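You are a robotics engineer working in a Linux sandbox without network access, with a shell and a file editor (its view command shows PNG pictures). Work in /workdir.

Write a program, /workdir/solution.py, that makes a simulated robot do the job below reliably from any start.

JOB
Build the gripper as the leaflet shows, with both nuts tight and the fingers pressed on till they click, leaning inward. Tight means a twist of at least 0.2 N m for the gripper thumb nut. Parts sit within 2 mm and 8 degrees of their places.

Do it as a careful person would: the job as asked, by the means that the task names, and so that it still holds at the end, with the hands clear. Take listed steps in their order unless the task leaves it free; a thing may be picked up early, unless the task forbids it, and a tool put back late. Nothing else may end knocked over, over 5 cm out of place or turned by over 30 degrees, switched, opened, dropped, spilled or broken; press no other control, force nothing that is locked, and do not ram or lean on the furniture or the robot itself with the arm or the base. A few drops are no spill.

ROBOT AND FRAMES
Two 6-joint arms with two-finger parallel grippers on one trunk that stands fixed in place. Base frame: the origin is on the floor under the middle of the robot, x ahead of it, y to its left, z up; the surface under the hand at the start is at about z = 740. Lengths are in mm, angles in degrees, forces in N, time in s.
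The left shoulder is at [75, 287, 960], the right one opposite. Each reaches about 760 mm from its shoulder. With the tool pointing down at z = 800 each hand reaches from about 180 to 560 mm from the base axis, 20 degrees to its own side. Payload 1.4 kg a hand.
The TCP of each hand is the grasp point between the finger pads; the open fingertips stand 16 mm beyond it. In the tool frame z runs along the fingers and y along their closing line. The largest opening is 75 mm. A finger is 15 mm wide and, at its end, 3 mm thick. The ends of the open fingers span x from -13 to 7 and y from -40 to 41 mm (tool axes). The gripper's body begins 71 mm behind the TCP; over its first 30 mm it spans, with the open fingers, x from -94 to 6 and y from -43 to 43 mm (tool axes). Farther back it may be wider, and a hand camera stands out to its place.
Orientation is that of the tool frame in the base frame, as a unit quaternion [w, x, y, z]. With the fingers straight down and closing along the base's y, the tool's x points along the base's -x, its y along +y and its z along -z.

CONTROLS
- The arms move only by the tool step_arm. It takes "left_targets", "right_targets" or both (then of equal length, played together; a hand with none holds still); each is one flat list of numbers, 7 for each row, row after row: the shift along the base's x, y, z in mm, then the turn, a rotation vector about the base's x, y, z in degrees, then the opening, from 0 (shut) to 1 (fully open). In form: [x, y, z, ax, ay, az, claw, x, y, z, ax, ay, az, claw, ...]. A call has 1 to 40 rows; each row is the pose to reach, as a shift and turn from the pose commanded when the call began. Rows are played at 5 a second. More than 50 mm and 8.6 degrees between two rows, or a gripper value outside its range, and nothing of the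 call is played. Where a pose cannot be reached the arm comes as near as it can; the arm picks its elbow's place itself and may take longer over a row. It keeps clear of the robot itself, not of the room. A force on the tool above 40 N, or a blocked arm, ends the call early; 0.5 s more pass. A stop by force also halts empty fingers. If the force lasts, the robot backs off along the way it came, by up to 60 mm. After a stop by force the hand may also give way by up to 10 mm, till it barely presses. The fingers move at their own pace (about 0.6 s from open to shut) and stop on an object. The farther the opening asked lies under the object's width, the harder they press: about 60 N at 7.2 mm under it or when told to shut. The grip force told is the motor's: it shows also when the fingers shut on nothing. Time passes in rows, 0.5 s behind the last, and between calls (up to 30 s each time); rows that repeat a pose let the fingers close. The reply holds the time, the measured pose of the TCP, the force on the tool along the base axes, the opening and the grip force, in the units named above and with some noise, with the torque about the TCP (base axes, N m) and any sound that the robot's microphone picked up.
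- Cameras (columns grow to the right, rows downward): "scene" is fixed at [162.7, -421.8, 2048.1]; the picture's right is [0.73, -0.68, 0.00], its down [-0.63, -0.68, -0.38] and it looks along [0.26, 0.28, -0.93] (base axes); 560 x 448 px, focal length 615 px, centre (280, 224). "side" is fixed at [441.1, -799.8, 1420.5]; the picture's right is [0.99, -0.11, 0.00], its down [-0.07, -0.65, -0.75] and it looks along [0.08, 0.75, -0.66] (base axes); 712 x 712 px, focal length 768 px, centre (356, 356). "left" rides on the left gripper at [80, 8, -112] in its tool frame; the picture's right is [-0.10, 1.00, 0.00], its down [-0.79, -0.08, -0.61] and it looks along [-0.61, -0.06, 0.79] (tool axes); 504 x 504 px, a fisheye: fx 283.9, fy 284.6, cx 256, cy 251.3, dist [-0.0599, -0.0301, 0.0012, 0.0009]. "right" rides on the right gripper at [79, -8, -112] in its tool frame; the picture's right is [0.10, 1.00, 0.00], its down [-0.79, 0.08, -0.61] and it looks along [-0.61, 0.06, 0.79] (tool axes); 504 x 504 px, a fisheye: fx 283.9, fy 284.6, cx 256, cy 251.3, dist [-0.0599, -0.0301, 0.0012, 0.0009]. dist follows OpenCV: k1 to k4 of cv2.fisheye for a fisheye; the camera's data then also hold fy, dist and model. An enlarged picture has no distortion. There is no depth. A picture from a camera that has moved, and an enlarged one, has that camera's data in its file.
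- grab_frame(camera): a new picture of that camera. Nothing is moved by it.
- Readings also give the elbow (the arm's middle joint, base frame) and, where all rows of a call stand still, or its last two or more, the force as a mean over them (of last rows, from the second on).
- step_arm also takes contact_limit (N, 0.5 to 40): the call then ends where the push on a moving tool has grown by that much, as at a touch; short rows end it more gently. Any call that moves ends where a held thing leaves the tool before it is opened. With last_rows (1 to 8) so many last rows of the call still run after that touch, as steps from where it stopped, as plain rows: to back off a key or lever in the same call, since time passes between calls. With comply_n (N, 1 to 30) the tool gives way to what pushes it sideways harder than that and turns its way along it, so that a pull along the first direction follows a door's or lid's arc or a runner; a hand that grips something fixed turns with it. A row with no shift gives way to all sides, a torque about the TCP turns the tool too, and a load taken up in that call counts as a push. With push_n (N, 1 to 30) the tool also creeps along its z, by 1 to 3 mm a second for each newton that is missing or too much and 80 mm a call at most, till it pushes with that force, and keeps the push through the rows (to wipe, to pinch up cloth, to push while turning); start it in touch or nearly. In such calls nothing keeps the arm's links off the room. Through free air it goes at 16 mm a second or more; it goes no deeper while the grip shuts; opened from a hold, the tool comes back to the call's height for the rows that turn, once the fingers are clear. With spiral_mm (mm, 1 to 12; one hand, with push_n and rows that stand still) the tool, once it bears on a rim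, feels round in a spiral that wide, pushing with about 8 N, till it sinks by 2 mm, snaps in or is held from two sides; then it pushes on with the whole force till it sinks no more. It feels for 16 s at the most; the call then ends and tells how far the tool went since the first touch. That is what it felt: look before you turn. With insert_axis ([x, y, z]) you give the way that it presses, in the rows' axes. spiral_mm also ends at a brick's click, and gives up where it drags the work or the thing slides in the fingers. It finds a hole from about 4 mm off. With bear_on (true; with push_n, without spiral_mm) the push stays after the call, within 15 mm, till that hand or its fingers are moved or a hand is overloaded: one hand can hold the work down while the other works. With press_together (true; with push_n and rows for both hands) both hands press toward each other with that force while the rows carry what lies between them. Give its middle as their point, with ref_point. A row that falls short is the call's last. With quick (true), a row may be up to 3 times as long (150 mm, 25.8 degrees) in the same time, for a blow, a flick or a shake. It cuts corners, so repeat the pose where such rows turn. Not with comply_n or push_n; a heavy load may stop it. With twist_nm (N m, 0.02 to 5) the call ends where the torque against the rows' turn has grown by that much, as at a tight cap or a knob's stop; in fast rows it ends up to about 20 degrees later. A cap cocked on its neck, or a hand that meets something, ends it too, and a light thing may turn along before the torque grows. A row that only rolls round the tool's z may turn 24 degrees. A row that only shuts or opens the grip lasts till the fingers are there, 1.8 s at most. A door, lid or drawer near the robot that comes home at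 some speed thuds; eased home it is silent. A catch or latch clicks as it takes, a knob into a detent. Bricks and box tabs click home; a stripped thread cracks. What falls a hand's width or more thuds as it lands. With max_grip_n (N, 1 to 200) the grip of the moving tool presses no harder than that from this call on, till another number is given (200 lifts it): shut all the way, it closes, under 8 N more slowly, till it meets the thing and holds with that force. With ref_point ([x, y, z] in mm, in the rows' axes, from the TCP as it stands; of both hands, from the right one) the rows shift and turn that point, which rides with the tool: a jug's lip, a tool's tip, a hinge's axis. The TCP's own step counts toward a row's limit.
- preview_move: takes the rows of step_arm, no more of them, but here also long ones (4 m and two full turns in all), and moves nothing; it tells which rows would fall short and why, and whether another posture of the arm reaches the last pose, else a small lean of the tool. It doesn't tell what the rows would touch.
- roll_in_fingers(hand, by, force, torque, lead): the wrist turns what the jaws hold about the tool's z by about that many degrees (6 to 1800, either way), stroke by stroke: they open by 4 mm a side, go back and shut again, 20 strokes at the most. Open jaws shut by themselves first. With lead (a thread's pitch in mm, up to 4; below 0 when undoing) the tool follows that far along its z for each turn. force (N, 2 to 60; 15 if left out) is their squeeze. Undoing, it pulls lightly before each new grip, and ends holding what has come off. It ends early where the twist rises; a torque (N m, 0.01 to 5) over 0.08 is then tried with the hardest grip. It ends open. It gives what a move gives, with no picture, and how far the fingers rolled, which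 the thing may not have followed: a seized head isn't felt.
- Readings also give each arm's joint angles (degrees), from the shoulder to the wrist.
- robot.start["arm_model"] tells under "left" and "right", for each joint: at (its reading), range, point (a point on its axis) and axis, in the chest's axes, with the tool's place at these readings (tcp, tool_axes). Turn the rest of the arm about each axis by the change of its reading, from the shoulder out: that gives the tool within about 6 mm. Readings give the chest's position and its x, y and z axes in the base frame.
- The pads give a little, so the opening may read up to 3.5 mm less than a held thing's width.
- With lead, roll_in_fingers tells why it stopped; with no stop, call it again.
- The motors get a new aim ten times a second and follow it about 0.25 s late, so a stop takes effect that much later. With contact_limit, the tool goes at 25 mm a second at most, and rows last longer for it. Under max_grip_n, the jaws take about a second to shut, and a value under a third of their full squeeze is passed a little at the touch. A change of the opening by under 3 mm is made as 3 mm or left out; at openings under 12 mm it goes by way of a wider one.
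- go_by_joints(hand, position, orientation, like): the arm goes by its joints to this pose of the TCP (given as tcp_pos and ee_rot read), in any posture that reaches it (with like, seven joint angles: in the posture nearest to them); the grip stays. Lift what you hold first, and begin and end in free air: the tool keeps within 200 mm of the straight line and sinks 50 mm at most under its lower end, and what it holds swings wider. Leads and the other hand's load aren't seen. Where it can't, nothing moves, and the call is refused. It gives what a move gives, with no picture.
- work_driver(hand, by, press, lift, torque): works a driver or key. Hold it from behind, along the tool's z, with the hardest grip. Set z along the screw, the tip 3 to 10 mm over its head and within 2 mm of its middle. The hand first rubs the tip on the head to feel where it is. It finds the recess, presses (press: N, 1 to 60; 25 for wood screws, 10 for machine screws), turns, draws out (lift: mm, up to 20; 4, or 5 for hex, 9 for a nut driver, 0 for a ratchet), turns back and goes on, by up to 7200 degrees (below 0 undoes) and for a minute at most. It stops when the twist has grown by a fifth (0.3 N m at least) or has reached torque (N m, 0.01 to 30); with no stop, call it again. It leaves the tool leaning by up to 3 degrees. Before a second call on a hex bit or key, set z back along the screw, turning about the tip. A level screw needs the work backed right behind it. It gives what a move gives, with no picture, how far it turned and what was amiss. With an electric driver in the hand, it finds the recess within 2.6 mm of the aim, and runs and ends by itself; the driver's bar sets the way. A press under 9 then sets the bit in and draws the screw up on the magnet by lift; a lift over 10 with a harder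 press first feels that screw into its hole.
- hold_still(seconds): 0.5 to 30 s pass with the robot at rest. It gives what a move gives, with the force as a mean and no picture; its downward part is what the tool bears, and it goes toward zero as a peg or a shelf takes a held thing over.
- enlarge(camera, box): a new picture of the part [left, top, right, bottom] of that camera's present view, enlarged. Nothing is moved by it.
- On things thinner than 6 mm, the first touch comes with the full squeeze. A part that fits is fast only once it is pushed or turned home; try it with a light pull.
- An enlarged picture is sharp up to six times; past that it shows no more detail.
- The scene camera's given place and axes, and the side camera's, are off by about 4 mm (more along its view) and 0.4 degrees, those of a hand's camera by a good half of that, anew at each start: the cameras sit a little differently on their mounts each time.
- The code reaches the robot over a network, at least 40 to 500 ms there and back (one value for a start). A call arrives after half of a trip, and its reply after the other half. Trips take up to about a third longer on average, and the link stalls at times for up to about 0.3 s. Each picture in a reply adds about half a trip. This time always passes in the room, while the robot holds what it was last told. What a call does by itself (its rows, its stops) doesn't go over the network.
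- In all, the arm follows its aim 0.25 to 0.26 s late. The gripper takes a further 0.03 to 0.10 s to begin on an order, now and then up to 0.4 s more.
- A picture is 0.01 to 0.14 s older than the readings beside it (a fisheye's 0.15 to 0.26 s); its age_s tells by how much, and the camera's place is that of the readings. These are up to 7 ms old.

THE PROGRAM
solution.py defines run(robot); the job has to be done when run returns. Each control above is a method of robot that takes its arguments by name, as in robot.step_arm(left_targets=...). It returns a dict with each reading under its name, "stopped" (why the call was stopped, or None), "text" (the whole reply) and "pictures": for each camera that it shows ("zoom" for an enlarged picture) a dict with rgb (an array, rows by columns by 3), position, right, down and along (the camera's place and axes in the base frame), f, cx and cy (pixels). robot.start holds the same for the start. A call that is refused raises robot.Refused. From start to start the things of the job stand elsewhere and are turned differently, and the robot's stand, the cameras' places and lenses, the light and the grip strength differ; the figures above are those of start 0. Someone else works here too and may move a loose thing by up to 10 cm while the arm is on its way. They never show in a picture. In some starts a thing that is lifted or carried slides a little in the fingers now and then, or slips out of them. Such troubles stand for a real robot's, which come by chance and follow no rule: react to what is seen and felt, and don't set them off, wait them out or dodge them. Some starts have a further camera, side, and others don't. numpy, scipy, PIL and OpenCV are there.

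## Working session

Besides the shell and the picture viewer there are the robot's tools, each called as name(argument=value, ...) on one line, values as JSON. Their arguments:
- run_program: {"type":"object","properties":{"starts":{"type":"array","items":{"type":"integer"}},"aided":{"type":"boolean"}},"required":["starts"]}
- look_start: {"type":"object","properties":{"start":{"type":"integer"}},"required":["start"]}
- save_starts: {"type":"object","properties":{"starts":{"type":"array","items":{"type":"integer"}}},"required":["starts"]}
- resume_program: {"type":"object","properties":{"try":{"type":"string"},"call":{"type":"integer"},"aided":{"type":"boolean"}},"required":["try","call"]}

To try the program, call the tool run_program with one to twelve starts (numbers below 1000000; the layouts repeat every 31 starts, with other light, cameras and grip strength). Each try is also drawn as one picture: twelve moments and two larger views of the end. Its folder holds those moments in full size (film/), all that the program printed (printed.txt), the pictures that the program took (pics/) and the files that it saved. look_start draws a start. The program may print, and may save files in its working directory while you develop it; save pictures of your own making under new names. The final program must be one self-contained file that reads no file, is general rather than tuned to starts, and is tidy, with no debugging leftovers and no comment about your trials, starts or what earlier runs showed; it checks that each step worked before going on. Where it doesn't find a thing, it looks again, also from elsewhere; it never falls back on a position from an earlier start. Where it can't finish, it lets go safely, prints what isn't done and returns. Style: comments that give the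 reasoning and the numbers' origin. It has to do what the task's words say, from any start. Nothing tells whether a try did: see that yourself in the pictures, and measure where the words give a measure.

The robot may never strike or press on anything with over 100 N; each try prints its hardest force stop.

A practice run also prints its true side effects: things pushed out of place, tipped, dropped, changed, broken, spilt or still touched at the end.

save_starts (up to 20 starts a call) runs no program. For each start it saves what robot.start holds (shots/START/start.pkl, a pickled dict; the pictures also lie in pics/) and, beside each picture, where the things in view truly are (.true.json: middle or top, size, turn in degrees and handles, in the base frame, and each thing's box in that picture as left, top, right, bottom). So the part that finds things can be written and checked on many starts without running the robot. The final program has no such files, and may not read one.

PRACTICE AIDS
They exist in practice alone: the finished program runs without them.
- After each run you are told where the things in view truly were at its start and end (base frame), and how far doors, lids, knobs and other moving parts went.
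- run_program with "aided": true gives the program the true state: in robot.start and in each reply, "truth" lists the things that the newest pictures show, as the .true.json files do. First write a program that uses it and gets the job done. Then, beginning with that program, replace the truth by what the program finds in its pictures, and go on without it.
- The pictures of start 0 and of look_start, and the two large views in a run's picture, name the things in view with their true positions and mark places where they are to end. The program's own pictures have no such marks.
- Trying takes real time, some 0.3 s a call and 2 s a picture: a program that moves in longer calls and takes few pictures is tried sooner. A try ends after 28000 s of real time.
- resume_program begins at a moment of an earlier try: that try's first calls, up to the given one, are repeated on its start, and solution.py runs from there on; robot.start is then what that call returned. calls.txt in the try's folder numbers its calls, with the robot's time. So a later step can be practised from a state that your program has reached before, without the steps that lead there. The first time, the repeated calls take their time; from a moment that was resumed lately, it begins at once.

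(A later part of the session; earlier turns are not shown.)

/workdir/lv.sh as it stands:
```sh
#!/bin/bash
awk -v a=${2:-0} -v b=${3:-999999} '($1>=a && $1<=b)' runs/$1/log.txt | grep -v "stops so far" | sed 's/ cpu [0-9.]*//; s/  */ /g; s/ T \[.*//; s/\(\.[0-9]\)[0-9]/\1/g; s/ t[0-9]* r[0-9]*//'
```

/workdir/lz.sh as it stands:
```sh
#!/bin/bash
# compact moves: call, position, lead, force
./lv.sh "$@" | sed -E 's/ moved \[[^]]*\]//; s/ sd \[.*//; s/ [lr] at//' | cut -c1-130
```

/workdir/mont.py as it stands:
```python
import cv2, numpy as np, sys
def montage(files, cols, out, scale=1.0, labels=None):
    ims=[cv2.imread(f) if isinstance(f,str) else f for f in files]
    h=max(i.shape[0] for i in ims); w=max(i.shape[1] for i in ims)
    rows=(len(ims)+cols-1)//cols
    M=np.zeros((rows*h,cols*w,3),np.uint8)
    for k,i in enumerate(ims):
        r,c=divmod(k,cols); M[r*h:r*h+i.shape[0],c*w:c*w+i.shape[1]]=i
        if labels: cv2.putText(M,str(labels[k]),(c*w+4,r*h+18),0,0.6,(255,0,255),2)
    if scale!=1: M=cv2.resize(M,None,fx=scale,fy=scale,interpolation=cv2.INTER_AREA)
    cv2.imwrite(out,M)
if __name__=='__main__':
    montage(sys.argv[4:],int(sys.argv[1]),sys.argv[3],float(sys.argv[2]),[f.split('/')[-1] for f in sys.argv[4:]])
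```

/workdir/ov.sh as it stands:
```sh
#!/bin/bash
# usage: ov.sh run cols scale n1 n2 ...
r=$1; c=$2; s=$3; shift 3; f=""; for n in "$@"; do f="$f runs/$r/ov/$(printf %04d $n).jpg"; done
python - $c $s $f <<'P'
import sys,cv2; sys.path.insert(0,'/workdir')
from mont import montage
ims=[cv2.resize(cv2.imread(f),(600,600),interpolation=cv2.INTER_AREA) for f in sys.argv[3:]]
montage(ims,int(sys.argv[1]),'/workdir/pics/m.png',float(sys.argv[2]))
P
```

View /workdir/pics/m.png

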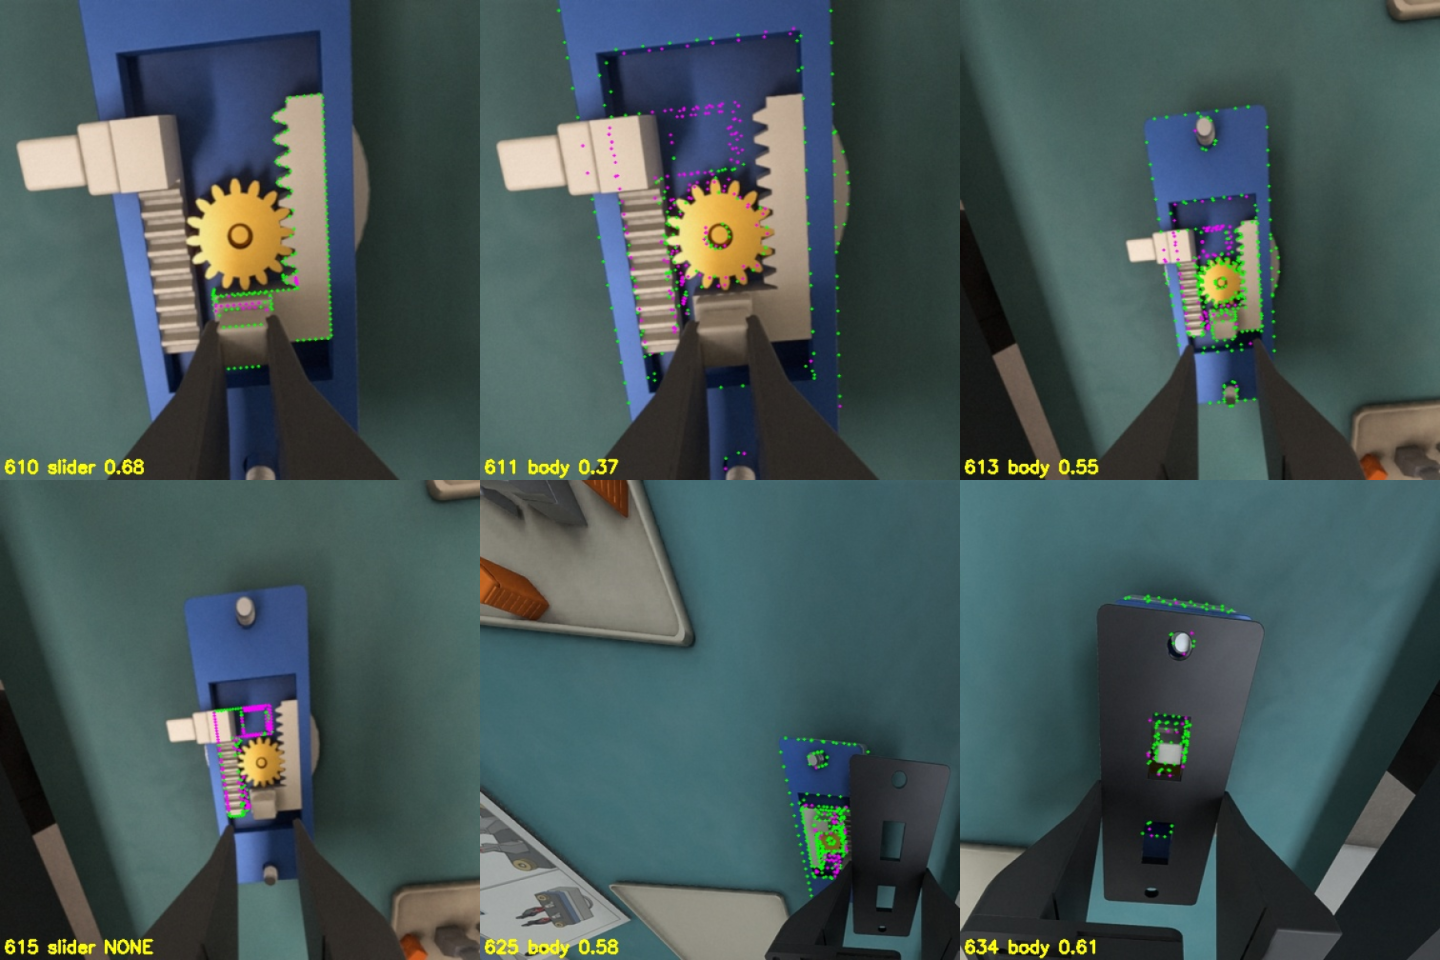

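```bash
cd /workdir; ./ov.sh 030_start996 3 0.8 588 590 591 592 595 596;  ./lz.sh 030_start996 2313 2349
```

```text
2313 m587 slider +0 q 0.6 n 295 d [0.1 -0.0 -0.0 -0.0 -0.1 -0.0]
2313 BUILT slider True [-0.0 2.8 -0.1 -0.0 0.3 -0.2] False
2314 [321.3 -14.8 867.3] aim+ [0.7 1.6 -1.3] lead [-0.3 -1.5 0.2] p 0.0 w 28.3 F [-3.4 3.9 -1.2]
2315 m588 slider +0 q 0.6 n 337 d [0.1 0.0 -0.0 0.0 -0.0 -0.0]
2316 [320.2 -17.3 861.2] aim+ [-1.8 -1.6 -9.7] lead [-1.2 -0.2 -3.3] p 0.0 w 28.3 F [2.2 -2.5 1.8]
2317 [320.5 -18.9 853.9] aim+ [-1.0 -0.1 -7.4] lead [-2.2 1.1 -3.3] p 0.0 w 28.3 F [-2.3 2.9 -0.1]
2318 [319.7 -17.9 850.4] aim+ [-1.0 0.8 -3.0] lead [-2.5 1.0 -2.9] p 0.0 w 28.3 F [-1.2 3.7 0.8]
2319 m589 slider +0 q 0.6 n 308 d [-0.2 0.2 -0.2 0.0 0.0 -0.0]
2320 [319.3 -18.9 843.8] aim+ [-0.7 0.0 -8.0] lead [-2.4 2.0 -4.1] p 0.0 w 28.3 F [0.7 -0.2 2.6]
2321 [317.6 -16.3 836.2] aim+ [-0.2 0.7 -4.4] lead [-0.8 0.1 -1.0] p 0.0 w 28.3 F [-2.4 4.8 -1.2]
2322 [318.3 -17.2 835.5] aim+ [0.8 -0.8 0.0] lead [-1.1 0.0 -0.3] p 0.0 w 28.3 F [0.6 0.3 1.0]
2323 [318.3 -17.1 835.3] aim+ [0.3 -0.2 0.0] lead [-0.4 -0.2 -0.1] p 0.0 w 28.3 F [-1.7 1.8 -0.6]
2324 [318.2 -17.4 835.4] aim+ [0.4 -0.3 0.0] lead [0.0 -0.1 -0.2] p 0.0 w 28.3 F [-1.8 3.6 1.2]
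2325 [318.2 -17.4 835.4] aim+ [0.2 -0.3 -0.0] lead [0.2 -0.3 -0.3] p 0.0 w 28.3 F [-1.1 3.5 0.4]
2326 [318.4 -17.8 835.2] aim+ [0.3 -0.0 -1.8] lead [0.3 -0.0 -1.9] p 0.0 w 28.3 F [-1.8 3.5 0.8]
2327 [318.5 -17.8 833.7] aim+ [0.3 0.0 -1.5] lead [0.5 -0.0 -1.9] p 0.9 w 28.3 F [1.0 -1.0 0.9]
2328 [318.7 -18.2 833.9] aim+ [0.9 -2.0 8.0] lead [0.9 -1.8 5.6] p 0.0 w 28.3 F [-1.7 2.1 -0.5]
2329 [319.4 -18.9 833.9] aim+ [0.0 0.0 0.0] lead [0.5 -0.8 5.7] p 0.0 w 11.2 F [0.2 0.4 -0.7]
2330 m590 slider +0 held q 0.6 n 305 d [-0.0 -0.3 0.2 -0.1 -0.2 0.2]
2331 [318.9 -18.6 834.1] aim+ [0.0 0.1 6.3] lead [0.8 -1.4 11.2] p 0.0 w 11.2 F [0.3 0.0 -1.6]
2332 [319.8 -20.3 844.7] aim+ [0.5 1.0 9.5] lead [0.4 1.5 9.5] p 0.0 w 12.3 F [6.3 -7.2 -0.8]
2333 [318.2 -18.7 849.8] aim+ [-0.5 1.7 6.9] lead [0.7 1.0 11.4] p 0.0 w 11.3 F [0.5 -1.5 -1.0]
2334 [318.3 -18.7 867.0] aim+ [1.1 0.6 14.0] lead [1.1 1.1 8.1] p 0.0 w 11.3 F [-0.6 1.1 -1.6]
2335 m591 slider +0 held q 0.5 n 390 d [0.0 -0.0 -0.1 -0.3 -0.1 0.2]
2336 [283.5 -19.5 883.8] aim+ [-56.1 -2.8 7.7] lead [-18.3 0.0 -0.6] p 0.0 w 11.1 F [3.6 -1.6 2.2]
2337 m592 body +6 q 0.5 n 268 d [-4.1 0.4 0.1 -0.0 -0.1 0.1]
2337 m593 slider +0 q 0.5 n 125 d [-0.3 -0.3 0.0 -0.0 -0.0 0.0]
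2338 m594 slider +0 held q 0.6 n 248 d [0.6 -1.8 -8.5 -10.9 0.0 -1.0]
2339 [294.9 -29.2 887.7] aim+ [33.1 -5.3 4.6] lead [2.0 1.8 0.3] p 0.0 w 11.1 F [-7.1 11.3 -2.9]
2340 [305.6 -26.0 879.3] aim+ [12.3 2.2 -0.8] lead [3.5 1.2 8.4] p 0.0 w 11.1 F [4.3 -9.5 -0.4]
2341 [309.1 -23.9 870.8] aim+ [4.0 2.9 -16.8] lead [4.2 2.2 0.2] p 0.0 w 11.1 F [3.2 -4.4 0.9]
2342 [312.9 -24.1 868.8] aim+ [2.9 0.1 -5.5] lead [3.3 2.6 -3.3] p 0.0 w 11.1 F [0.0 1.1 0.9]
2343 [314.3 -25.0 864.8] aim+ [0.6 0.2 -4.3] lead [2.6 3.8 -3.6] p 1.4 w 11.1 F [-0.2 0.1 0.9]
2344 [314.3 -24.5 863.4] aim+ [-0.8 0.2 -1.9] lead [1.9 3.7 -4.1] p 0.0 w 11.1 F [-0.4 -1.5 2.0]
2345 m595 slider +0 held q 0.6 n 244 d [0.0 -0.0 0.1 0.0 -0.0 -0.0]
2345 m596 body +6 NONE d [0.0 0.0 0.0 0.0 0.0 0.0]
2345 m597 frame +0 q 0.7 n 169 d [4.2 0.9 0.2 -0.0 -0.2 -0.0]
2346 [314.8 -23.9 856.3] aim+ [2.9 1.4 -6.1] lead [2.2 4.1 -3.5] p 0.0 w 11.1 F [-4.2 4.4 1.9]
2347 [314.9 -22.3 852.4] aim+ [0.6 0.3 -2.3] lead [3.0 2.8 -1.9] p 0.0 w 11.1 F [-2.7 2.2 0.9]
2348 [316.3 -23.1 853.0] aim+ [1.9 -2.5 9.0] lead [3.5 1.2 6.2] p 0.0 w 11.1 F [-4.1 4.9 -1.5]
2349 m598 slider +0 held q 0.6 n 246 d [-0.0 -0.0 0.1 0.0 0.1 -0.0]
2349 m599 body +6 q 0.3 n 313 d [0.3 -0.0 0.2 0.0 -0.1 0.0]
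2349 m600 frame +0 q 0.7 n 131 d [0.1 0.0 0.2 -0.0 -0.0 -0.0]
```

View /workdir/pics/m.png

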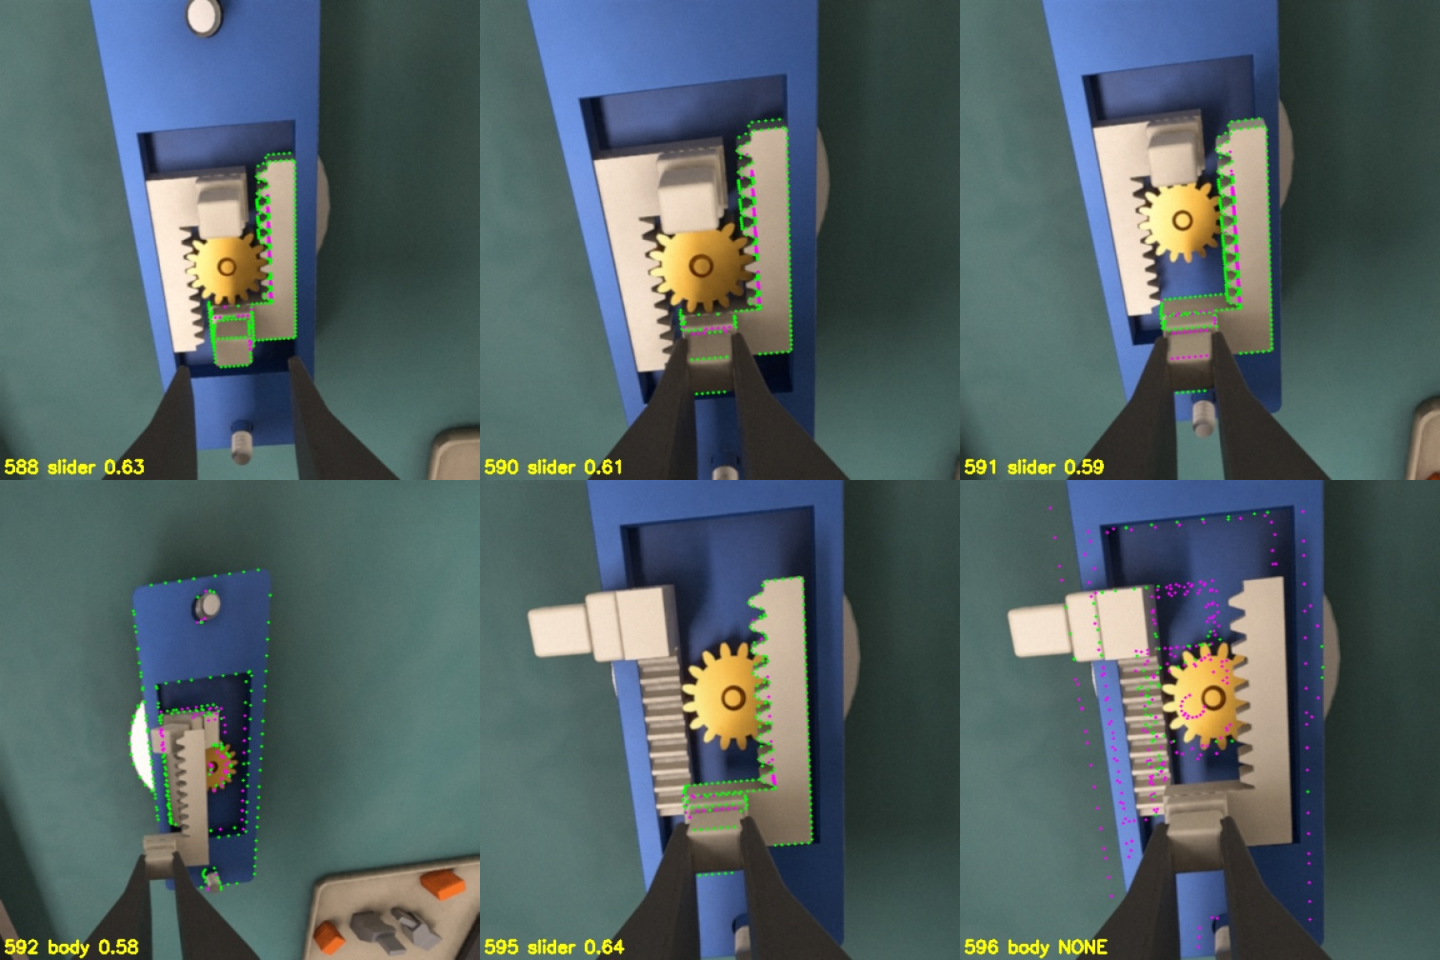

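```bash
cd /workdir; cat src/j_plan.py
```

```text
from i_scene import *
# ---------------------------------------------------------------------------------------------
# Planning: which hand takes a part how, and where it is put down on the way if it has to be
# regripped, turned over or passed to the other hand
# ---------------------------------------------------------------------------------------------
TRANSFER_COST = 12.0      # in the units of Arm.strain
SPOTS = [(x, side * y) for side in (1, -1) for x, y in ((340, 190), (310, 280), (345, 350))] \
    + [(450, 0)]
HAND_CORNERS = np.vstack([apply(place, shape.corners) for shape, place in hand_shapes(np.eye(4), 0)])
ON_JAW = np.arange(len(HAND_CORNERS)) < len(HAND_CORNERS) - len(PALM.corners) - len(CAMERA_ARM.corners)
HAND_BULK = np.array([*product((-94, -43, 8), (-50, 0, 50), (-62, -105)), *product((-26, 6), (-25, 25), [-20]),
                      *product((-94, -10), (-34, 34), (-150, -200)), *product((45, 104), (-24, 24), (-102, -137))])


def lowest(tools, openings):
    """The height of the hand's lowest corner, and of its lowest corner behind the jaws' ends."""
    up = tools[..., 2, :3]
    heights = up @ HAND_CORNERS.T - np.abs(up[..., 1:2]) * np.asarray(openings)[..., None] / 2 * ON_JAW
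    heights = heights + tools[..., 2, 3:]
    return heights.min(-1), heights[..., HAND_CORNERS[:, 2] < -40].min(-1)


def grazes(scene, thing, tools):
    """A quick test for many tool poses: whether the hand's bulk comes near the boxes round the
    other things, which are entered in a map of heights with cells of 10 mm."""
    heights, origin = np.zeros((100, 160)), np.array([0, -800])
    for other in scene.things:
        if other is not thing and other.parent is not thing:
            corners = apply(other.pose, other.shape.corners)
            (x0, y0), (x1, y1) = (np.clip((p[:2] - origin) // 10, 0, 160).astype(int)
                                  for p in (corners.min(0) - 15, corners.max(0) + 25))
            heights[x0:x1, y0:y1] = np.maximum(heights[x0:x1, y0:y1], corners[:, 2].max() + 15)
    x, y, z = np.moveaxis(tools[..., :3, :3] @ HAND_BULK.T + tools[..., :3, 3:], -2, 0)
    cells = [np.clip((p - first) // 10, 0, count - 1).astype(int)
             for p, first, count in zip((x, y), origin, heights.shape)]
    return (z < heights[cells[0], cells[1]]).any(-1)


def tilt_of(tools):
    return np.degrees(np.arccos(np.clip(-tools[..., 2, 2], -1, 1)))


def way_out(tool):
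    """Up, as nearly as the jaws can go without rubbing on what lies between them."""
    return unit(Z - tool[:3, 1] * tool[2, 1])


def posture_costs(arm, tools, widths, floor, rise, most_tilt=62):
    """What it costs to grip at these tool poses and to rise from there; inf where it can't be done."""
    costs = np.full(tools.shape[:-2], np.inf)
    ends, backs = lowest(tools, np.minimum(widths + 8, MOST_OPENING))
    tilts = tilt_of(tools)
    fine = (ends > floor + 0.9) & (backs > floor + 5) & (tilts < most_tilt + 0.5)
    raised = tools[fine]
    raised[:, 2, 3] += rise
    offsets = arm.offsets
    costs[fine] = (np.maximum(arm.strain(tools[fine], offsets), arm.strain(raised, offsets))
                   + tilts[fine] / 15 + np.maximum(floor + 2.2 - ends[fine], 0)
                   + np.maximum(floor + 12 - backs[fine], 0) / 3)
    return costs


def best_opening(tool, width, obstacles):
    """The opening that leaves the most room to both the part and its neighbours, and that room."""
    margins = [min(margin, (MOST_OPENING - width) / 2) for margin in (8, 5.5, 3.5, 2.5)]
    room, margin = -np.inf, None
    for trial in margins:
        if min(trial, 6) > room:
            left = min(trial, clearance(hand_shapes(tool, width + 2 * trial), obstacles, 6))
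            room, margin = max((room, margin), (left, trial), key=lambda pair: pair[0])
    return width + 2 * margin, room


def crowding(tool, width, obstacles):
    room = best_opening(tool, width, obstacles)[1]
    return np.inf if room < 0.8 else 1.5 * max(4.5 - room, 0) + 4 * max(2 - room, 0)


class Transfer:
    """One pick and place. alike is the turn that makes the thing's pose the one meant here; goal
    is the number of the goal that is reached, or None if the thing is only laid down, at place."""

    def __init__(self, thing, arm, alike, grasp, width, pinch, goal, place, cost):
        self.thing, self.arm, self.alike, self.grasp, self.width = thing, arm, alike, grasp, width
        self.pinch, self.axis = pinch
        self.goal, self.place, self.cost = goal, place, cost


def free_spots(scene, thing):
    room = Shape([cylinder(0, 0, 2 * max(thing.shape.radius, 45) + 20, 0, 60)], pitch=10)
    others = scene.obstacles(thing, *scene.children(thing))
    return [p for p in SPOTS if clearance([(room, level(*p, MAT_Z))], others, 1) > 0]


def waypoints(scene, thing, finishing):
    """For each arm and grasp: the least cost of going on by way of a free spot on the mat, and the
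    pose in which the part is then let go. finishing is the cost of going straight to the goal."""
    kind = thing.kind
    grasps, widths, costs, _, _, beside = kind.grasps
    spots = free_spots(scene, thing)
    # A round part on its side might roll away, so it is only ever stood on an end.
    rests = [rest for rest in kind.rests if not kind.is_round or abs(rest[2, 2]) > 0.9]
    rests = rests[:1] if scene.children(thing) else rests
    places = np.array([level(*spot, MAT_Z, yaw) @ rest
                       for spot in spots for rest in rests for yaw in range(0, 360, 15)])
    tools = places[:, None] @ grasps
    taking = np.array([posture_costs(arm, tools, widths, MAT_Z, 30) for arm in scene.arms])
    # Where the jaws reach under the part, it is let go up to 5 mm over the mat.
    drops = np.clip(MAT_Z + 2.2 - lowest(tools, np.minimum(widths + 8, MOST_OPENING))[0], 0, 5)
    tools[..., 2, 3] += drops
    laying = np.array([posture_costs(arm, tools, widths, MAT_Z, 30) for arm in scene.arms]) + drops
    is_barred = np.isfinite(np.minimum(taking, laying)).any(0)
    is_barred[is_barred] = grazes(scene, thing, tools[is_barred])
    taking[:, is_barred] = laying[:, is_barred] = np.inf
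    # A part that is let go 10 degrees off its rest drops onto it; some can't be turned over otherwise.
    choices = np.c_[np.arange(len(grasps)), beside]
    onward = np.full(finishing.shape, np.inf)
    for _ in range(3):
        rest_of_way = (taking + (costs + np.minimum(finishing, onward))[:, None]).min((0, 2))
        total = laying + rest_of_way[:, None] + TRANSFER_COST
        tipped = total.min(1)[:, choices] + [0, 8, 8]
        onward = tipped.min(2)
    used = choices[np.arange(len(grasps)), tipped.argmin(2)]
    where = np.take_along_axis(total.argmin(1), used, 1)
    return onward, tools[where, used] @ np.linalg.inv(grasps)


def plan(scene, thing, goals, rise):
    """The first transfer of the cheapest way to one of the goals, which are entered from rise mm
    above. None if there is no way."""
    kind, arms = thing.kind, scene.arms
    grasps, widths, costs, pinches, firm, _ = kind.grasps
    picks, puts = (thing.pose @ kind.alike)[:, None] @ grasps, np.array(goals)[:, None] @ grasps
    floor = scene.floor(apply(thing.pose, thing.shape.middle))
    picking = np.array([posture_costs(arm, picks, widths, floor, 25) for arm in arms]) + costs
    putting = np.array([posture_costs(arm, puts, widths, MAT_Z, rise + 15, kind.tilt) for arm in arms])
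    putting += np.where(firm, tilt_of(puts) / 8, np.inf)
    known = {}

    def checked(costs_of_arms, tools, which, grasp):
        """Adds the cost of nearness to other things, which takes time, and so only when asked."""
        key = (id(tools), which, grasp)
        if key in known:
            return True
        others = scene.obstacles(thing, *(scene.children(thing) if tools is puts else []))
        known[key] = crowding(tools[which, grasp], widths[grasp], others)
        costs_of_arms[:, which, grasp] += known[key]
        return False

    def cheapest(onward):
        while True:
            total = picking.min(1) + np.minimum(putting.min(1), onward)
            arm, grasp = np.unravel_index(total.argmin(), total.shape)
            if not np.isfinite(total[arm, grasp]):
                return None
            source, goal = picking[arm, :, grasp].argmin(), putting[arm, :, grasp].argmin()
            if putting[arm, goal, grasp] > onward[arm, grasp]:
                goal = None
            if checked(picking, picks, source, grasp) and (goal is None or checked(putting, puts, goal, grasp)):
                return total[arm, grasp], arm, source, grasp, goal

    best, places = cheapest(np.full((2, len(grasps)), np.inf)), None
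    if best is None or best[0] > TRANSFER_COST + 4:
        for arm, goal, grasp in np.argwhere(putting < putting.min() + 8)[:400]:
            checked(putting, puts, goal, grasp)
        onward, places = waypoints(scene, thing, putting.min(1))
        best = cheapest(onward)
    if best is None:
        return None
    cost, arm, source, grasp, goal = best
    return Transfer(thing, arms[arm], kind.alike[source], grasps[grasp], widths[grasp], pinches[grasp], goal,
                    places[arm, grasp] if goal is None else goals[goal], cost)


def within_reach(arm, tool):
    """The pose, drawn toward the shoulder as far as the elbow needs."""
    for _ in range(30):
        if arm.chain.inverse(tool)[1] - max(arm.offsets[2], 0) > 17:
            break
        tool = shifted(tool, 5 * unit((arm.chain.shoulder - tool[:3, 3]) * [1, 1, 0]))
    return tool


def travel(scene, arm, tool, opening=None, pace=1.0):
    """From free air to free air: up no higher than needed, so that a part that slips falls gently,
    over by the joints, and down."""
    held = scene.children(arm)
    load = [part for thing in held for part in scene.shapes_of(thing, thing.local)]
    obstacles = scene.obstacles(*held, *(part for thing in held for part in scene.children(thing)))
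    tops = [apply(place, shape.corners)[:, 2].max() for shape, place in obstacles]
    width = max(arm.width, opening or 0)

    def room(at, enough):
        shapes = hand_shapes(at, width) + [(shape, at @ place) for shape, place in load]
        low = min(apply(place, shape.corners)[:, 2].min() for shape, place in shapes)
        near = [obstacle for obstacle, top in zip(obstacles, tops) if top > low - enough]
        return min(low - MAT_Z - TRAY_FLOOR, clearance(shapes, near, enough))

    if arm.is_adrift:
        arm.renew_aim()
    start, least, best = arm.pose, 12.0, None
    lower, upper = sorted((start[2, 3], tool[2, 3]))
    for height in (lower, *(upper + 20 * np.arange(10))):
        ends = [within_reach(arm, shifted(p, Z * max(height - p[2, 3], 0))) for p in (start, tool)]
        first, last = (arm.joints_for(p) for p in ends)
        count = int(max(norm(gap(*ends)[:3]) / 12, np.abs(last - first).max() / 5)) + 2
        # At speed the tool strays some 8 mm from its path; near the ends it is slow and may have
        # less room.
        lack = 0.0
        for share in sorted(np.linspace(0, 1, count + 1)[1:-1], key=lambda s: abs(s - 0.5)):
            need = min(16, 7 + 3 * count * min(share, 1 - share))
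            lack = max(lack, need - room(arm.links(first + (last - first) * share)[-1], need))
            if lack > least:
                break
        else:
            least, best = max(lack - 1, 0), (first, last, count)
        if lack == 0:
            break
    first, last, count = best or (first, last, count)
    goal = arm.joints_for(tool)
    easing = [first + (last - first) * s for s in (0.5 / count, 1 - 0.5 / count)]
    # A heavy load hangs some 25 mm under the aim, so the aim keeps its lead.
    lead = (arm.aim - arm.q) * (arm.load > 0)
    arm.play(lead + [first, first, *easing, last, last, (last + goal) / 2, goal], opening, pace, rest=1)
```

```bash
cd /workdir; ./lz.sh 030_start1002 842 866; echo; ./lz.sh 030_start1002 1530 1562; echo;  ./lz.sh 030_start1002 1758 1790
```

```text
842 [317.7 30.2 886.2] aim+ [-58.6 -3.7 8.2] lead [0.8 -1.1 5.0] p 0.0 w 11.2 F [5.5 -3.2 0.4]
843 [318.4 29.7 878.6] aim+ [2.3 1.1 -7.9] lead [2.0 0.0 4.7] p 0.0 w 11.2 F [2.8 -3.9 -0.7]
844 [319.4 29.0 872.5] aim+ [-0.0 2.5 -15.8] lead [0.7 3.1 -4.9] p 0.0 w 11.2 F [0.2 -1.2 1.9]
845 [318.3 30.5 865.9] aim+ [0.3 1.3 -7.9] lead [1.7 2.4 -5.9] p 0.0 w 11.2 F [-0.6 0.9 1.8]
846 [318.6 30.3 860.3] aim+ [1.0 0.4 -4.8] lead [2.2 2.7 -4.6] p 0.0 w 11.2 F [0.1 -0.7 1.5]
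847 [319.1 31.0 859.2] aim+ [0.9 0.5 -1.1] lead [2.6 2.5 -4.7] p 0.0 w 11.2 F [-0.4 0.2 2.1]
848 m214 slider +0 held q 0.6 n 130 d [-0.0 -0.0 0.0 -0.0 -0.0 -0.0]
848 m215 body +6 q 0.6 n 199 d [-0.0 -0.0 0.0 -0.0 -0.0 0.0]
848 m216 frame +0 q 0.7 n 100 d [-0.1 -0.1 -0.0 -0.0 0.0 -0.0]
849 [320.5 30.0 854.0] aim+ [0.2 -0.6 -6.2] lead [1.6 3.1 -5.7] p 0.0 w 11.2 F [1.9 -4.7 1.6]
850 [319.9 31.4 849.2] aim+ [-0.0 0.5 -3.0] lead [2.2 2.3 -4.1] p 0.0 w 11.2 F [-2.5 2.3 0.3]
851 m217 slider +0 held q 0.6 n 132 d [0.0 -0.0 0.0 -0.1 -0.1 0.0]
851 m218 body +6 q 0.6 n 196 d [0.1 -0.0 0.1 -0.0 -0.0 0.0]
851 m219 frame +0 q 0.7 n 97 d [-0.0 -0.1 0.1 -0.0 0.0 -0.0]
852 [320.1 31.5 847.7] aim+ [0.2 -0.3 -1.6] lead [2.1 1.9 -4.5] p 0.0 w 11.2 F [-2.4 -0.4 0.5]
853 [319.8 31.8 846.1] aim+ [0.2 -0.3 -0.3] lead [2.7 1.2 -3.2] p 0.0 w 11.2 F [-1.2 -1.3 0.8]
854 [320.1 31.7 845.9] aim+ [0.3 -0.5 -0.0] lead [2.7 0.8 -3.0] p 0.0 w 11.2 F [-3.3 2.1 0.0]
855 [320.3 31.6 845.9] aim+ [0.2 -0.4 -0.0] lead [2.7 0.4 -3.0] p 0.0 w 11.2 F [-1.8 1.3 1.1]
856 [320.3 31.6 845.9] aim+ [0.0 -0.4 -0.0] lead [2.8 0.0 -3.0] p 0.0 w 11.2 F [-2.4 1.2 1.3]
857 [321.4 30.5 845.1] aim+ [0.0 -0.4 -1.7] lead [1.7 0.7 -3.9] p 0.0 w 11.2 F [-1.0 -1.3 0.7]
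858 [322.1 29.6 844.5] aim+ [-0.5 0.1 -1.4] lead [0.5 1.8 -4.8] p 0.0 w 11.2 F [-0.2 -0.8 1.2]
859 [321.9 29.9 844.3] aim+ [-2.2 2.0 -1.1] lead [-1.3 3.5 -5.7] p 0.3 w 11.2 F [-1.9 2.1 1.8]
860 [321.9 29.8 844.2] aim+ [-0.8 0.5 -1.4] lead [-2.1 4.3 -7.2] p 1.4 w 11.2 F [0.1 -0.7 2.7]
861 [321.9 29.8 844.1] aim+ [-0.8 0.6 -1.4] lead [-2.9 4.7 -8.5] p 2.9 w 11.2 F [-1.7 1.2 3.6]
862 [322.0 29.8 844.1] aim+ [-0.6 0.4 -1.4] lead [-3.0 5.8 -10.0] p 4.2 w 11.2 F [-0.9 0.3 3.3]
863 [321.6 29.9 843.9] aim+ [-0.4 0.3 -1.4] lead [-3.7 5.3 -11.2] p 5.7 w 11.2 F [-3.2 2.1 5.2]
864 m220 slider +0 held q 0.6 n 130 d [0.0 0.1 0.4 -0.2 -0.0 0.0]
864 m221 body +6 q 0.6 n 187 d [-0.5 0.3 -0.1 0.0 0.0 -0.1]
864 m222 frame +0 q 0.7 n 88 d [-0.1 -0.0 -0.1 -0.0 -0.1 0.0]
864 touched slider [1.9 -1.1 10.0 -0.7 -0.3 -0.0]
865 [322.3 29.1 844.4] aim+ [5.6 -4.6 5.1] lead [1.1 1.4 -6.4] p 6.8 w 11.2 F [-2.3 2.0 3.6]
866 [322.4 29.4 844.4] aim+ [-2.1 2.2 0.1] lead [-0.4 3.8 -6.4] p 2.0 w 11.2 F [0.2 1.0 3.2]

1530 m370 body +10 q 0.6 n 216 d [1.3 0.4 0.9 0.1 -0.3 -0.0]
1530 m371 slider +0 q 0.6 n 133 d [0.1 0.1 0.1 -0.0 -0.0 0.1]
1530 m372 slider +0 q 0.7 n 125 d [0.0 -0.0 -0.0 -0.0 -0.1 -0.0]
1531 m373 finger +0 held q 0.6 n 213 d [0.0 0.0 -0.0 -0.1 0.1 -0.0]
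1532 [300.5 -12.3 888.4] aim+ [52.9 -10.7 3.4] lead [1.5 0.1 -1.1] p 0.0 w 19.0 F [-4.3 -6.1 -2.2]
1533 [304.8 -11.5 884.5] aim+ [2.2 -1.7 -8.5] lead [-0.2 -2.0 -5.2] p 0.0 w 19.0 F [0.5 1.0 1.2]
1534 [304.2 -13.7 880.4] aim+ [-0.2 -2.1 -4.4] lead [0.1 -1.9 -5.4] p 0.0 w 19.0 F [-2.1 -1.1 1.3]
1535 [304.1 -14.6 877.9] aim+ [0.1 -0.8 -1.9] lead [1.2 -2.6 -4.9] p 0.0 w 19.0 F [-3.0 -4.0 -0.6]
1536 m374 finger +0 held q 0.6 n 215 d [0.0 -0.0 0.0 0.0 -0.0 -0.0]
1536 m375 body +10 q 0.5 n 109 d [-0.1 -1.3 -1.0 -0.1 0.1 -0.0]
1536 m376 slider +0 q 0.6 n 119 d [0.3 -0.2 -0.1 -0.0 0.0 -0.0]
1537 [304.6 -14.5 873.8] aim+ [0.2 -0.3 -5.6] lead [0.8 -2.4 -5.5] p 0.0 w 19.0 F [0.0 0.7 2.5]
1538 [304.2 -15.4 868.8] aim+ [0.0 -0.5 -3.6] lead [1.2 -1.9 -4.1] p 0.0 w 19.0 F [-4.8 -4.0 -0.7]
1539 m377 finger +0 held q 0.6 n 210 d [0.0 -0.0 0.0 0.1 0.0 0.0]
1539 m378 body +10 q 0.6 n 105 d [-0.6 -0.4 -0.6 -0.2 0.1 0.1]
1539 m379 slider +0 q 0.5 n 83 d [0.2 0.6 0.0 0.1 0.0 -0.0]
1540 [304.8 -15.5 867.2] aim+ [-0.5 0.8 -2.0] lead [0.7 -1.0 -4.1] p 0.0 w 19.0 F [-1.4 0.1 0.9]
1541 [304.5 -15.9 865.3] aim+ [-0.1 0.5 -0.8] lead [1.1 -0.3 -3.0] p 0.0 w 19.0 F [-1.9 -2.9 1.1]
1542 [304.4 -15.9 865.3] aim+ [0.3 0.6 0.0] lead [1.5 0.4 -3.0] p 0.0 w 19.0 F [-2.6 -2.5 0.3]
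1543 [305.1 -16.2 865.1] aim+ [0.4 0.7 0.0] lead [1.7 0.7 -3.0] p 0.0 w 19.0 F [-1.6 -2.1 -0.3]
1544 [305.1 -15.5 864.5] aim+ [0.0 0.9 0.0] lead [1.4 1.4 -2.2] p 0.0 w 19.0 F [3.1 4.4 1.9]
1545 [305.2 -15.7 864.2] aim+ [-0.0 0.5 -1.9] lead [1.6 1.8 -3.8] p 0.0 w 19.0 F [-0.6 -1.2 2.5]
1546 [305.2 -15.8 864.0] aim+ [-0.0 0.7 -1.5] lead [1.5 2.5 -5.2] p 0.9 w 19.0 F [0.1 -0.3 3.0]
1547 [305.2 -15.7 864.1] aim+ [-0.0 0.7 -1.5] lead [1.9 2.9 -6.8] p 2.1 w 19.0 F [0.1 0.9 3.5]
1548 [304.9 -15.4 864.0] aim+ [-0.0 0.6 -1.5] lead [2.2 3.2 -8.2] p 3.6 w 19.0 F [-0.7 -1.6 3.2]
1549 [304.7 -15.4 863.7] aim+ [0.3 0.3 -1.5] lead [2.2 3.8 -9.5] p 5.1 w 19.0 F [-1.8 -2.9 4.3]
1550 [304.5 -15.8 863.3] aim+ [0.1 0.2 -1.5] lead [2.4 4.0 -11.0] p 6.1 w 19.0 F [-3.7 -4.6 3.6]
1551 m380 finger +0 held q 0.6 n 210 d [-0.0 -0.1 0.2 0.1 0.1 0.0]
1551 m381 body +10 q 0.6 n 92 d [-0.2 0.3 -0.1 -0.1 -0.0 0.1]
1551 m382 slider +0 q 0.6 n 50 d [0.1 0.5 0.1 0.2 0.0 0.0]
1551 touched finger [-0.6 -1.9 12.4 0.1 -0.1 -0.4]
1552 [304.7 -16.0 863.5] aim+ [0.1 -2.6 6.8] lead [2.5 1.5 -4.8] p 7.6 w 19.0 F [-3.1 -4.4 0.8]
1553 [304.8 -15.7 863.4] aim+ [0.2 1.2 -0.2] lead [2.1 2.9 -4.9] p 2.0 w 19.0 F [-1.5 -1.4 2.0]
1554 [304.9 -15.7 863.4] aim+ [0.2 1.2 -0.2] lead [2.6 4.0 -5.0] p 2.1 w 19.0 F [-3.0 -4.0 1.4]
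1555 [304.9 -15.6 863.3] aim+ [0.2 1.2 -0.2] lead [3.2 4.4 -5.1] p 2.2 w 19.0 F [0.9 -0.5 2.7]
1556 [304.7 -15.4 863.3] aim+ [0.1 1.2 -0.2] lead [3.6 5.5 -5.4] p 2.1 w 19.0 F [-1.8 -3.9 0.4]
1557 [304.7 -15.4 863.2] aim+ [0.3 1.2 -0.2] lead [3.5 6.9 -5.4] p 2.4 w 19.0 F [-0.4 -0.6 4.2]
1558 [304.7 -15.4 863.1] aim+ [0.3 1.2 -0.2] lead [4.0 7.9 -5.5] p 2.5 w 19.0 F [-1.5 -2.5 1.5]
1559 [304.8 -15.3 863.2] aim+ [0.3 1.2 -0.2] lead [4.4 8.9 -5.8] p 2.6 w 19.0 F [-0.2 0.7 3.5]
1560 [304.5 -15.6 863.2] aim+ [-2.9 -7.4 1.6] lead [1.2 2.3 -4.1] p 2.9 w 19.0 F [-2.5 -5.1 1.6]
1561 [304.7 -15.4 863.1] aim+ [0.3 1.1 -1.8] lead [1.3 3.3 -5.9] p 2.0 w 19.0 F [-1.8 -2.1 1.8]
1562 [304.7 -15.4 863.1] aim+ [0.2 1.0 -1.4] lead [1.6 4.2 -7.3] p 3.4 w 19.0 F [0.6 -0.2 2.9]

1758 m443 tip +0 held q 0.7 n 69 d [-0.0 -0.0 0.1 -0.0 0.0 0.0]
1758 m444 body +12 q 0.7 n 115 d [0.5 -0.0 0.3 0.0 -0.0 -0.0]
1758 m445 finger +0 q 0.7 n 214 d [0.3 0.0 -0.0 -0.0 0.0 -0.0]
1759 [306.5 -11.5 914.2] aim+ [-0.4 -0.1 -13.4] lead [-0.7 -1.5 -6.5] p 0.0 w 19.9 F [-1.0 -0.7 1.6]
1760 [305.4 -13.3 908.0] aim+ [-0.3 -0.6 -4.3] lead [-0.2 -0.1 -4.5] p 1.3 w 19.9 F [-3.0 -3.8 0.0]
1761 [305.4 -13.2 907.9] aim+ [0.4 0.3 0.0] lead [0.1 0.0 -4.5] p 0.0 w 19.9 F [-0.7 -1.1 0.4]
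1762 [305.4 -13.3 907.8] aim+ [0.4 0.3 0.0] lead [0.3 0.7 -4.3] p 0.0 w 19.9 F [-2.5 -2.3 1.0]
1763 [306.6 -12.5 907.7] aim+ [0.4 0.3 0.0] lead [0.7 -0.7 -4.3] p 0.0 w 19.9 F [3.7 3.8 1.2]
1764 m446 tip +0 held q 0.6 n 69 d [-0.0 -0.0 0.0 -0.0 0.0 0.0]
1764 m447 body +12 q 0.6 n 109 d [0.5 0.6 0.1 0.0 -0.0 -0.0]
1764 m448 finger +0 q 0.7 n 197 d [0.3 0.4 -0.0 0.0 -0.0 0.0]
1765 [306.5 -12.4 906.8] aim+ [-0.6 0.7 -1.8] lead [-0.5 -0.2 -5.5] p 0.0 w 19.9 F [0.1 1.2 2.0]
1766 [306.4 -12.8 904.9] aim+ [-0.2 0.1 -1.4] lead [-0.5 0.2 -4.7] p 0.5 w 19.9 F [-1.9 -1.8 1.3]
1767 [306.4 -12.7 904.8] aim+ [-0.0 0.3 0.0] lead [-0.6 0.6 -4.7] p 0.0 w 19.9 F [-1.9 -1.7 0.6]
1768 [306.4 -12.9 904.1] aim+ [-0.0 0.3 0.0] lead [0.0 0.4 -3.9] p 0.0 w 19.9 F [-1.3 -2.8 1.1]
1769 [306.4 -12.9 904.1] aim+ [-0.2 0.5 0.0] lead [-0.1 1.0 -3.9] p 0.0 w 19.9 F [-2.1 -2.0 0.8]
1770 [306.8 -11.8 902.5] aim+ [-0.0 0.4 0.0] lead [-0.1 0.0 -2.2] p 0.0 w 19.9 F [-3.0 -3.1 -0.5]
1771 [306.8 -11.4 902.0] aim+ [-0.2 -0.1 -1.8] lead [-1.3 0.2 -3.6] p 0.0 w 19.9 F [3.8 4.8 2.3]
1772 [306.3 -12.2 901.8] aim+ [-0.9 -2.1 -1.1] lead [-1.7 -0.9 -4.5] p 0.7 w 19.9 F [-0.3 1.4 1.8]
1773 [306.5 -12.2 901.5] aim+ [1.1 1.5 -1.8] lead [-0.0 -0.0 -6.1] p 1.6 w 19.9 F [1.6 0.5 2.1]
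1774 [306.3 -12.1 901.2] aim+ [-0.1 0.1 -1.5] lead [-1.2 0.8 -7.4] p 2.5 w 19.9 F [-2.6 -2.9 2.1]
1775 [306.5 -12.1 901.2] aim+ [-0.0 0.0 -1.5] lead [-0.8 0.3 -8.9] p 3.6 w 19.9 F [0.0 0.2 4.0]
1776 [306.4 -12.4 901.2] aim+ [-0.0 0.0 -1.5] lead [-0.2 0.4 -10.4] p 5.0 w 19.9 F [-3.6 -4.5 2.3]
1777 [306.5 -12.4 900.8] aim+ [-0.0 0.1 -1.5] lead [-0.2 0.0 -11.8] p 6.3 w 19.9 F [-2.2 -5.0 3.3]
1778 m449 tip +0 held q 0.6 n 69 d [-0.0 0.0 -0.1 -0.0 0.0 0.0]
1778 m450 body +12 q 0.6 n 121 d [-0.8 -1.4 -0.2 -0.1 0.1 0.0]
1778 m451 finger +0 q 0.7 n 193 d [-0.2 -0.3 0.0 -0.0 -0.0 0.1]
1778 touched tip [0.8 1.1 18.5 0.5 -0.3 -0.1]
1779 [306.5 -12.0 901.1] aim+ [1.0 -0.2 7.6] lead [0.0 0.4 -4.9] p 7.5 w 19.9 F [0.9 0.9 2.5]
1780 [306.4 -12.0 901.2] aim+ [-1.3 -2.8 -0.2] lead [-1.5 -1.9 -5.1] p 2.0 w 19.9 F [1.4 2.9 2.4]
1781 [305.8 -12.9 901.2] aim+ [-0.5 -1.0 -0.3] lead [-1.3 -2.1 -5.4] p 2.3 w 19.9 F [-0.2 -0.1 0.8]
1782 [305.9 -12.7 901.2] aim+ [1.1 1.4 -1.8] lead [-0.3 -0.7 -7.0] p 2.4 w 19.9 F [-2.7 -2.7 1.2]
1783 [306.0 -12.7 901.1] aim+ [-0.0 -0.0 -1.5] lead [-0.1 -1.1 -8.4] p 3.5 w 19.9 F [-1.1 -1.9 0.9]
1784 [306.1 -12.6 901.0] aim+ [-0.0 -0.0 -1.5] lead [-0.5 -1.2 -9.8] p 4.6 w 19.9 F [-1.2 -1.7 2.4]
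1785 [306.3 -12.7 900.9] aim+ [-0.0 -0.0 -1.5] lead [-0.9 -1.2 -11.2] p 5.9 w 19.9 F [-2.6 -3.7 3.2]
1786 m452 tip +0 held q 0.6 n 69 d [-0.0 0.0 -0.0 -0.0 0.0 0.0]
1786 m453 body +12 q 0.6 n 115 d [-0.3 -0.5 0.1 0.0 -0.0 -0.1]
1786 m454 finger +0 q 0.7 n 191 d [-0.2 -0.2 -0.0 0.0 0.0 0.0]
1786 touched tip [0.8 1.2 18.1 0.2 -0.1 -0.0]
1787 [306.2 -12.5 901.0] aim+ [1.5 1.4 6.9] lead [0.2 0.7 -4.9] p 7.0 w 19.9 F [-3.8 -2.8 0.7]
1788 [306.3 -12.6 901.1] aim+ [-1.3 -2.6 -0.2] lead [-0.6 -2.2 -5.3] p 2.0 w 19.9 F [2.0 2.3 3.6]
1789 [305.8 -13.2 901.2] aim+ [-0.4 -1.1 -0.3] lead [-0.7 -2.4 -5.6] p 2.3 w 19.9 F [1.0 1.6 1.8]
1790 [305.8 -13.4 901.1] aim+ [0.0 -1.5 -0.3] lead [-1.1 -3.5 -5.8] p 2.6 w 19.9 F [-1.5 -0.6 1.6]
```

```bash
cd /workdir; cat src/f_belief.py; cat an22.py; cat an13.py
```

```text
from e_kin import *
# ---------------------------------------------------------------------------------------------
# What is known only roughly (the arms' flaws, the cameras' mounts, the things' places) is held in
# one extended Kalman filter, so that every picture improves all that it bears on.
# ---------------------------------------------------------------------------------------------
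class Belief:
    def __init__(self):
        self.mean, self.cov = np.zeros(0), np.zeros((0, 0))

    def add(self, doubt):
        """Makes room for more unknowns and tells where they are."""
        first = len(self.mean)
        self.mean, self.cov = np.r_[self.mean, np.zeros(len(doubt))], block_diag(self.cov, doubt)
        return slice(first, len(self.mean))

    def fade(self, span, kept, doubt):
        """Some unknowns have drifted: a share of their values is kept, and doubt is added."""
        kept = np.broadcast_to(kept, len(doubt))
        self.mean[span] *= kept
        self.cov[span] *= kept[:, None]
        self.cov[:, span] *= kept
        self.cov[span, span] += doubt

    def replace(self, span, rates, doubt):
        """Some unknowns give way to new ones, which depend on all the old ones by these rates."""
        shared = rates @ self.cov
        self.cov[span], self.cov[:, span] = shared, shared.T
        self.cov[span, span] = shared @ rates.T + doubt
        self.mean[span] = 0

    def learn(self, relation, noise, fit):
        """Takes in a fit. relation() gives the expected pose in the camera's frame and its rates."""
        before = self.mean.copy()
        for _ in range(3):
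            where, rates = relation()
            doubt = rates @ self.cov @ rates.T + noise
            gain = self.cov @ np.linalg.solve(doubt, rates).T
            miss = gap(np.eye(4), inv(where) @ fit.where)
            self.mean = before + gain @ (miss + rates @ (self.mean - before))
        left = np.linalg.inv(np.linalg.inv(doubt) + fit.information)
        self.cov = self.cov - gain @ (doubt - left) @ gain.T
        self.cov = (self.cov + self.cov.T) / 2


class Frame:
    """A pose that rides with a parent (None: the room) and is known within some doubt."""

    def __init__(self, belief, parent, local, doubt):
        self.belief, self.span = belief, belief.add(doubt)
        self.parent, self.nominal = parent, local

    def put(self, parent, local, doubt):
        self.parent, self.nominal = parent, local
        self.belief.fade(self.span, 0.0, doubt)

    def hand_over(self, parent, place, kept, doubt):
        """It now lies at that place of the room and rides with another parent. kept maps its old
        error against that parent to the new one, and doubt is added, both in the room's axes."""
        axes = carried(pose(turn=place[:3, :3]))
        rates = self.rates(place) - (parent.rates(place) if parent else 0)
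        self.belief.replace(self.span, axes.T @ kept @ axes @ rates, axes.T @ doubt @ axes)
        self.parent, self.nominal = parent, inv(parent.pose) @ place if parent else place

    def in_own_axes(self, doubt, about):
        """A doubt that is given in the room's axes, with its turns about a point of the room."""
        rates = carried(inv(self.pose) @ pose(about))
        return rates @ doubt @ rates.T

    def blur(self, doubt):
        self.belief.fade(self.span, 1.0, doubt)

    @property
    def local(self):
        return self.nominal @ displaced(self.belief.mean[self.span])

    @property
    def pose(self):
        return self.parent.pose @ self.local if self.parent else self.local

    def rates(self, at):
        """How a frame that rides with this one, and now lies at that pose, moves with the unknowns."""
        out = self.parent.rates(at) if self.parent else np.zeros((6, len(self.belief.mean)))
        out[:, self.span] += carried(inv(at) @ self.pose)
        return out


import sys
from dev import *
sc=restore(None,sys.argv[1],int(sys.argv[2]))
for t in sc.kit+sc.trays: print(t.name,t.is_lost,t.pose[:3,3],t.pose[:3,2],'sw',sc.belief.mean[t.swell])
for a in sc.arms:
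    print(a.hand,a.pose[:3,3],a.pose[:3,:3].T,'cam',sc.belief.mean[a.camera.span],np.sqrt(np.diag(sc.belief.cov)[a.camera.span]))
import numpy as np,sys
np.set_printoptions(precision=2,suppress=True,linewidth=200)
d=np.loadtxt('runs/%s/joints.txt'%sys.argv[1]); a,b=int(sys.argv[2]),int(sys.argv[3])
last={}
for r in d:
    q,aim=r[3:9],r[9:15]; s=r[1]
    if s in last and a<=r[0]<=b: print(int(r[0]),'dt %.1f'%(r[2]-last[s][2]),'dq',q-last[s][0],'daim',aim-last[s][1],'lead',aim-q)
    last[s]=(q,aim,r[2])
```

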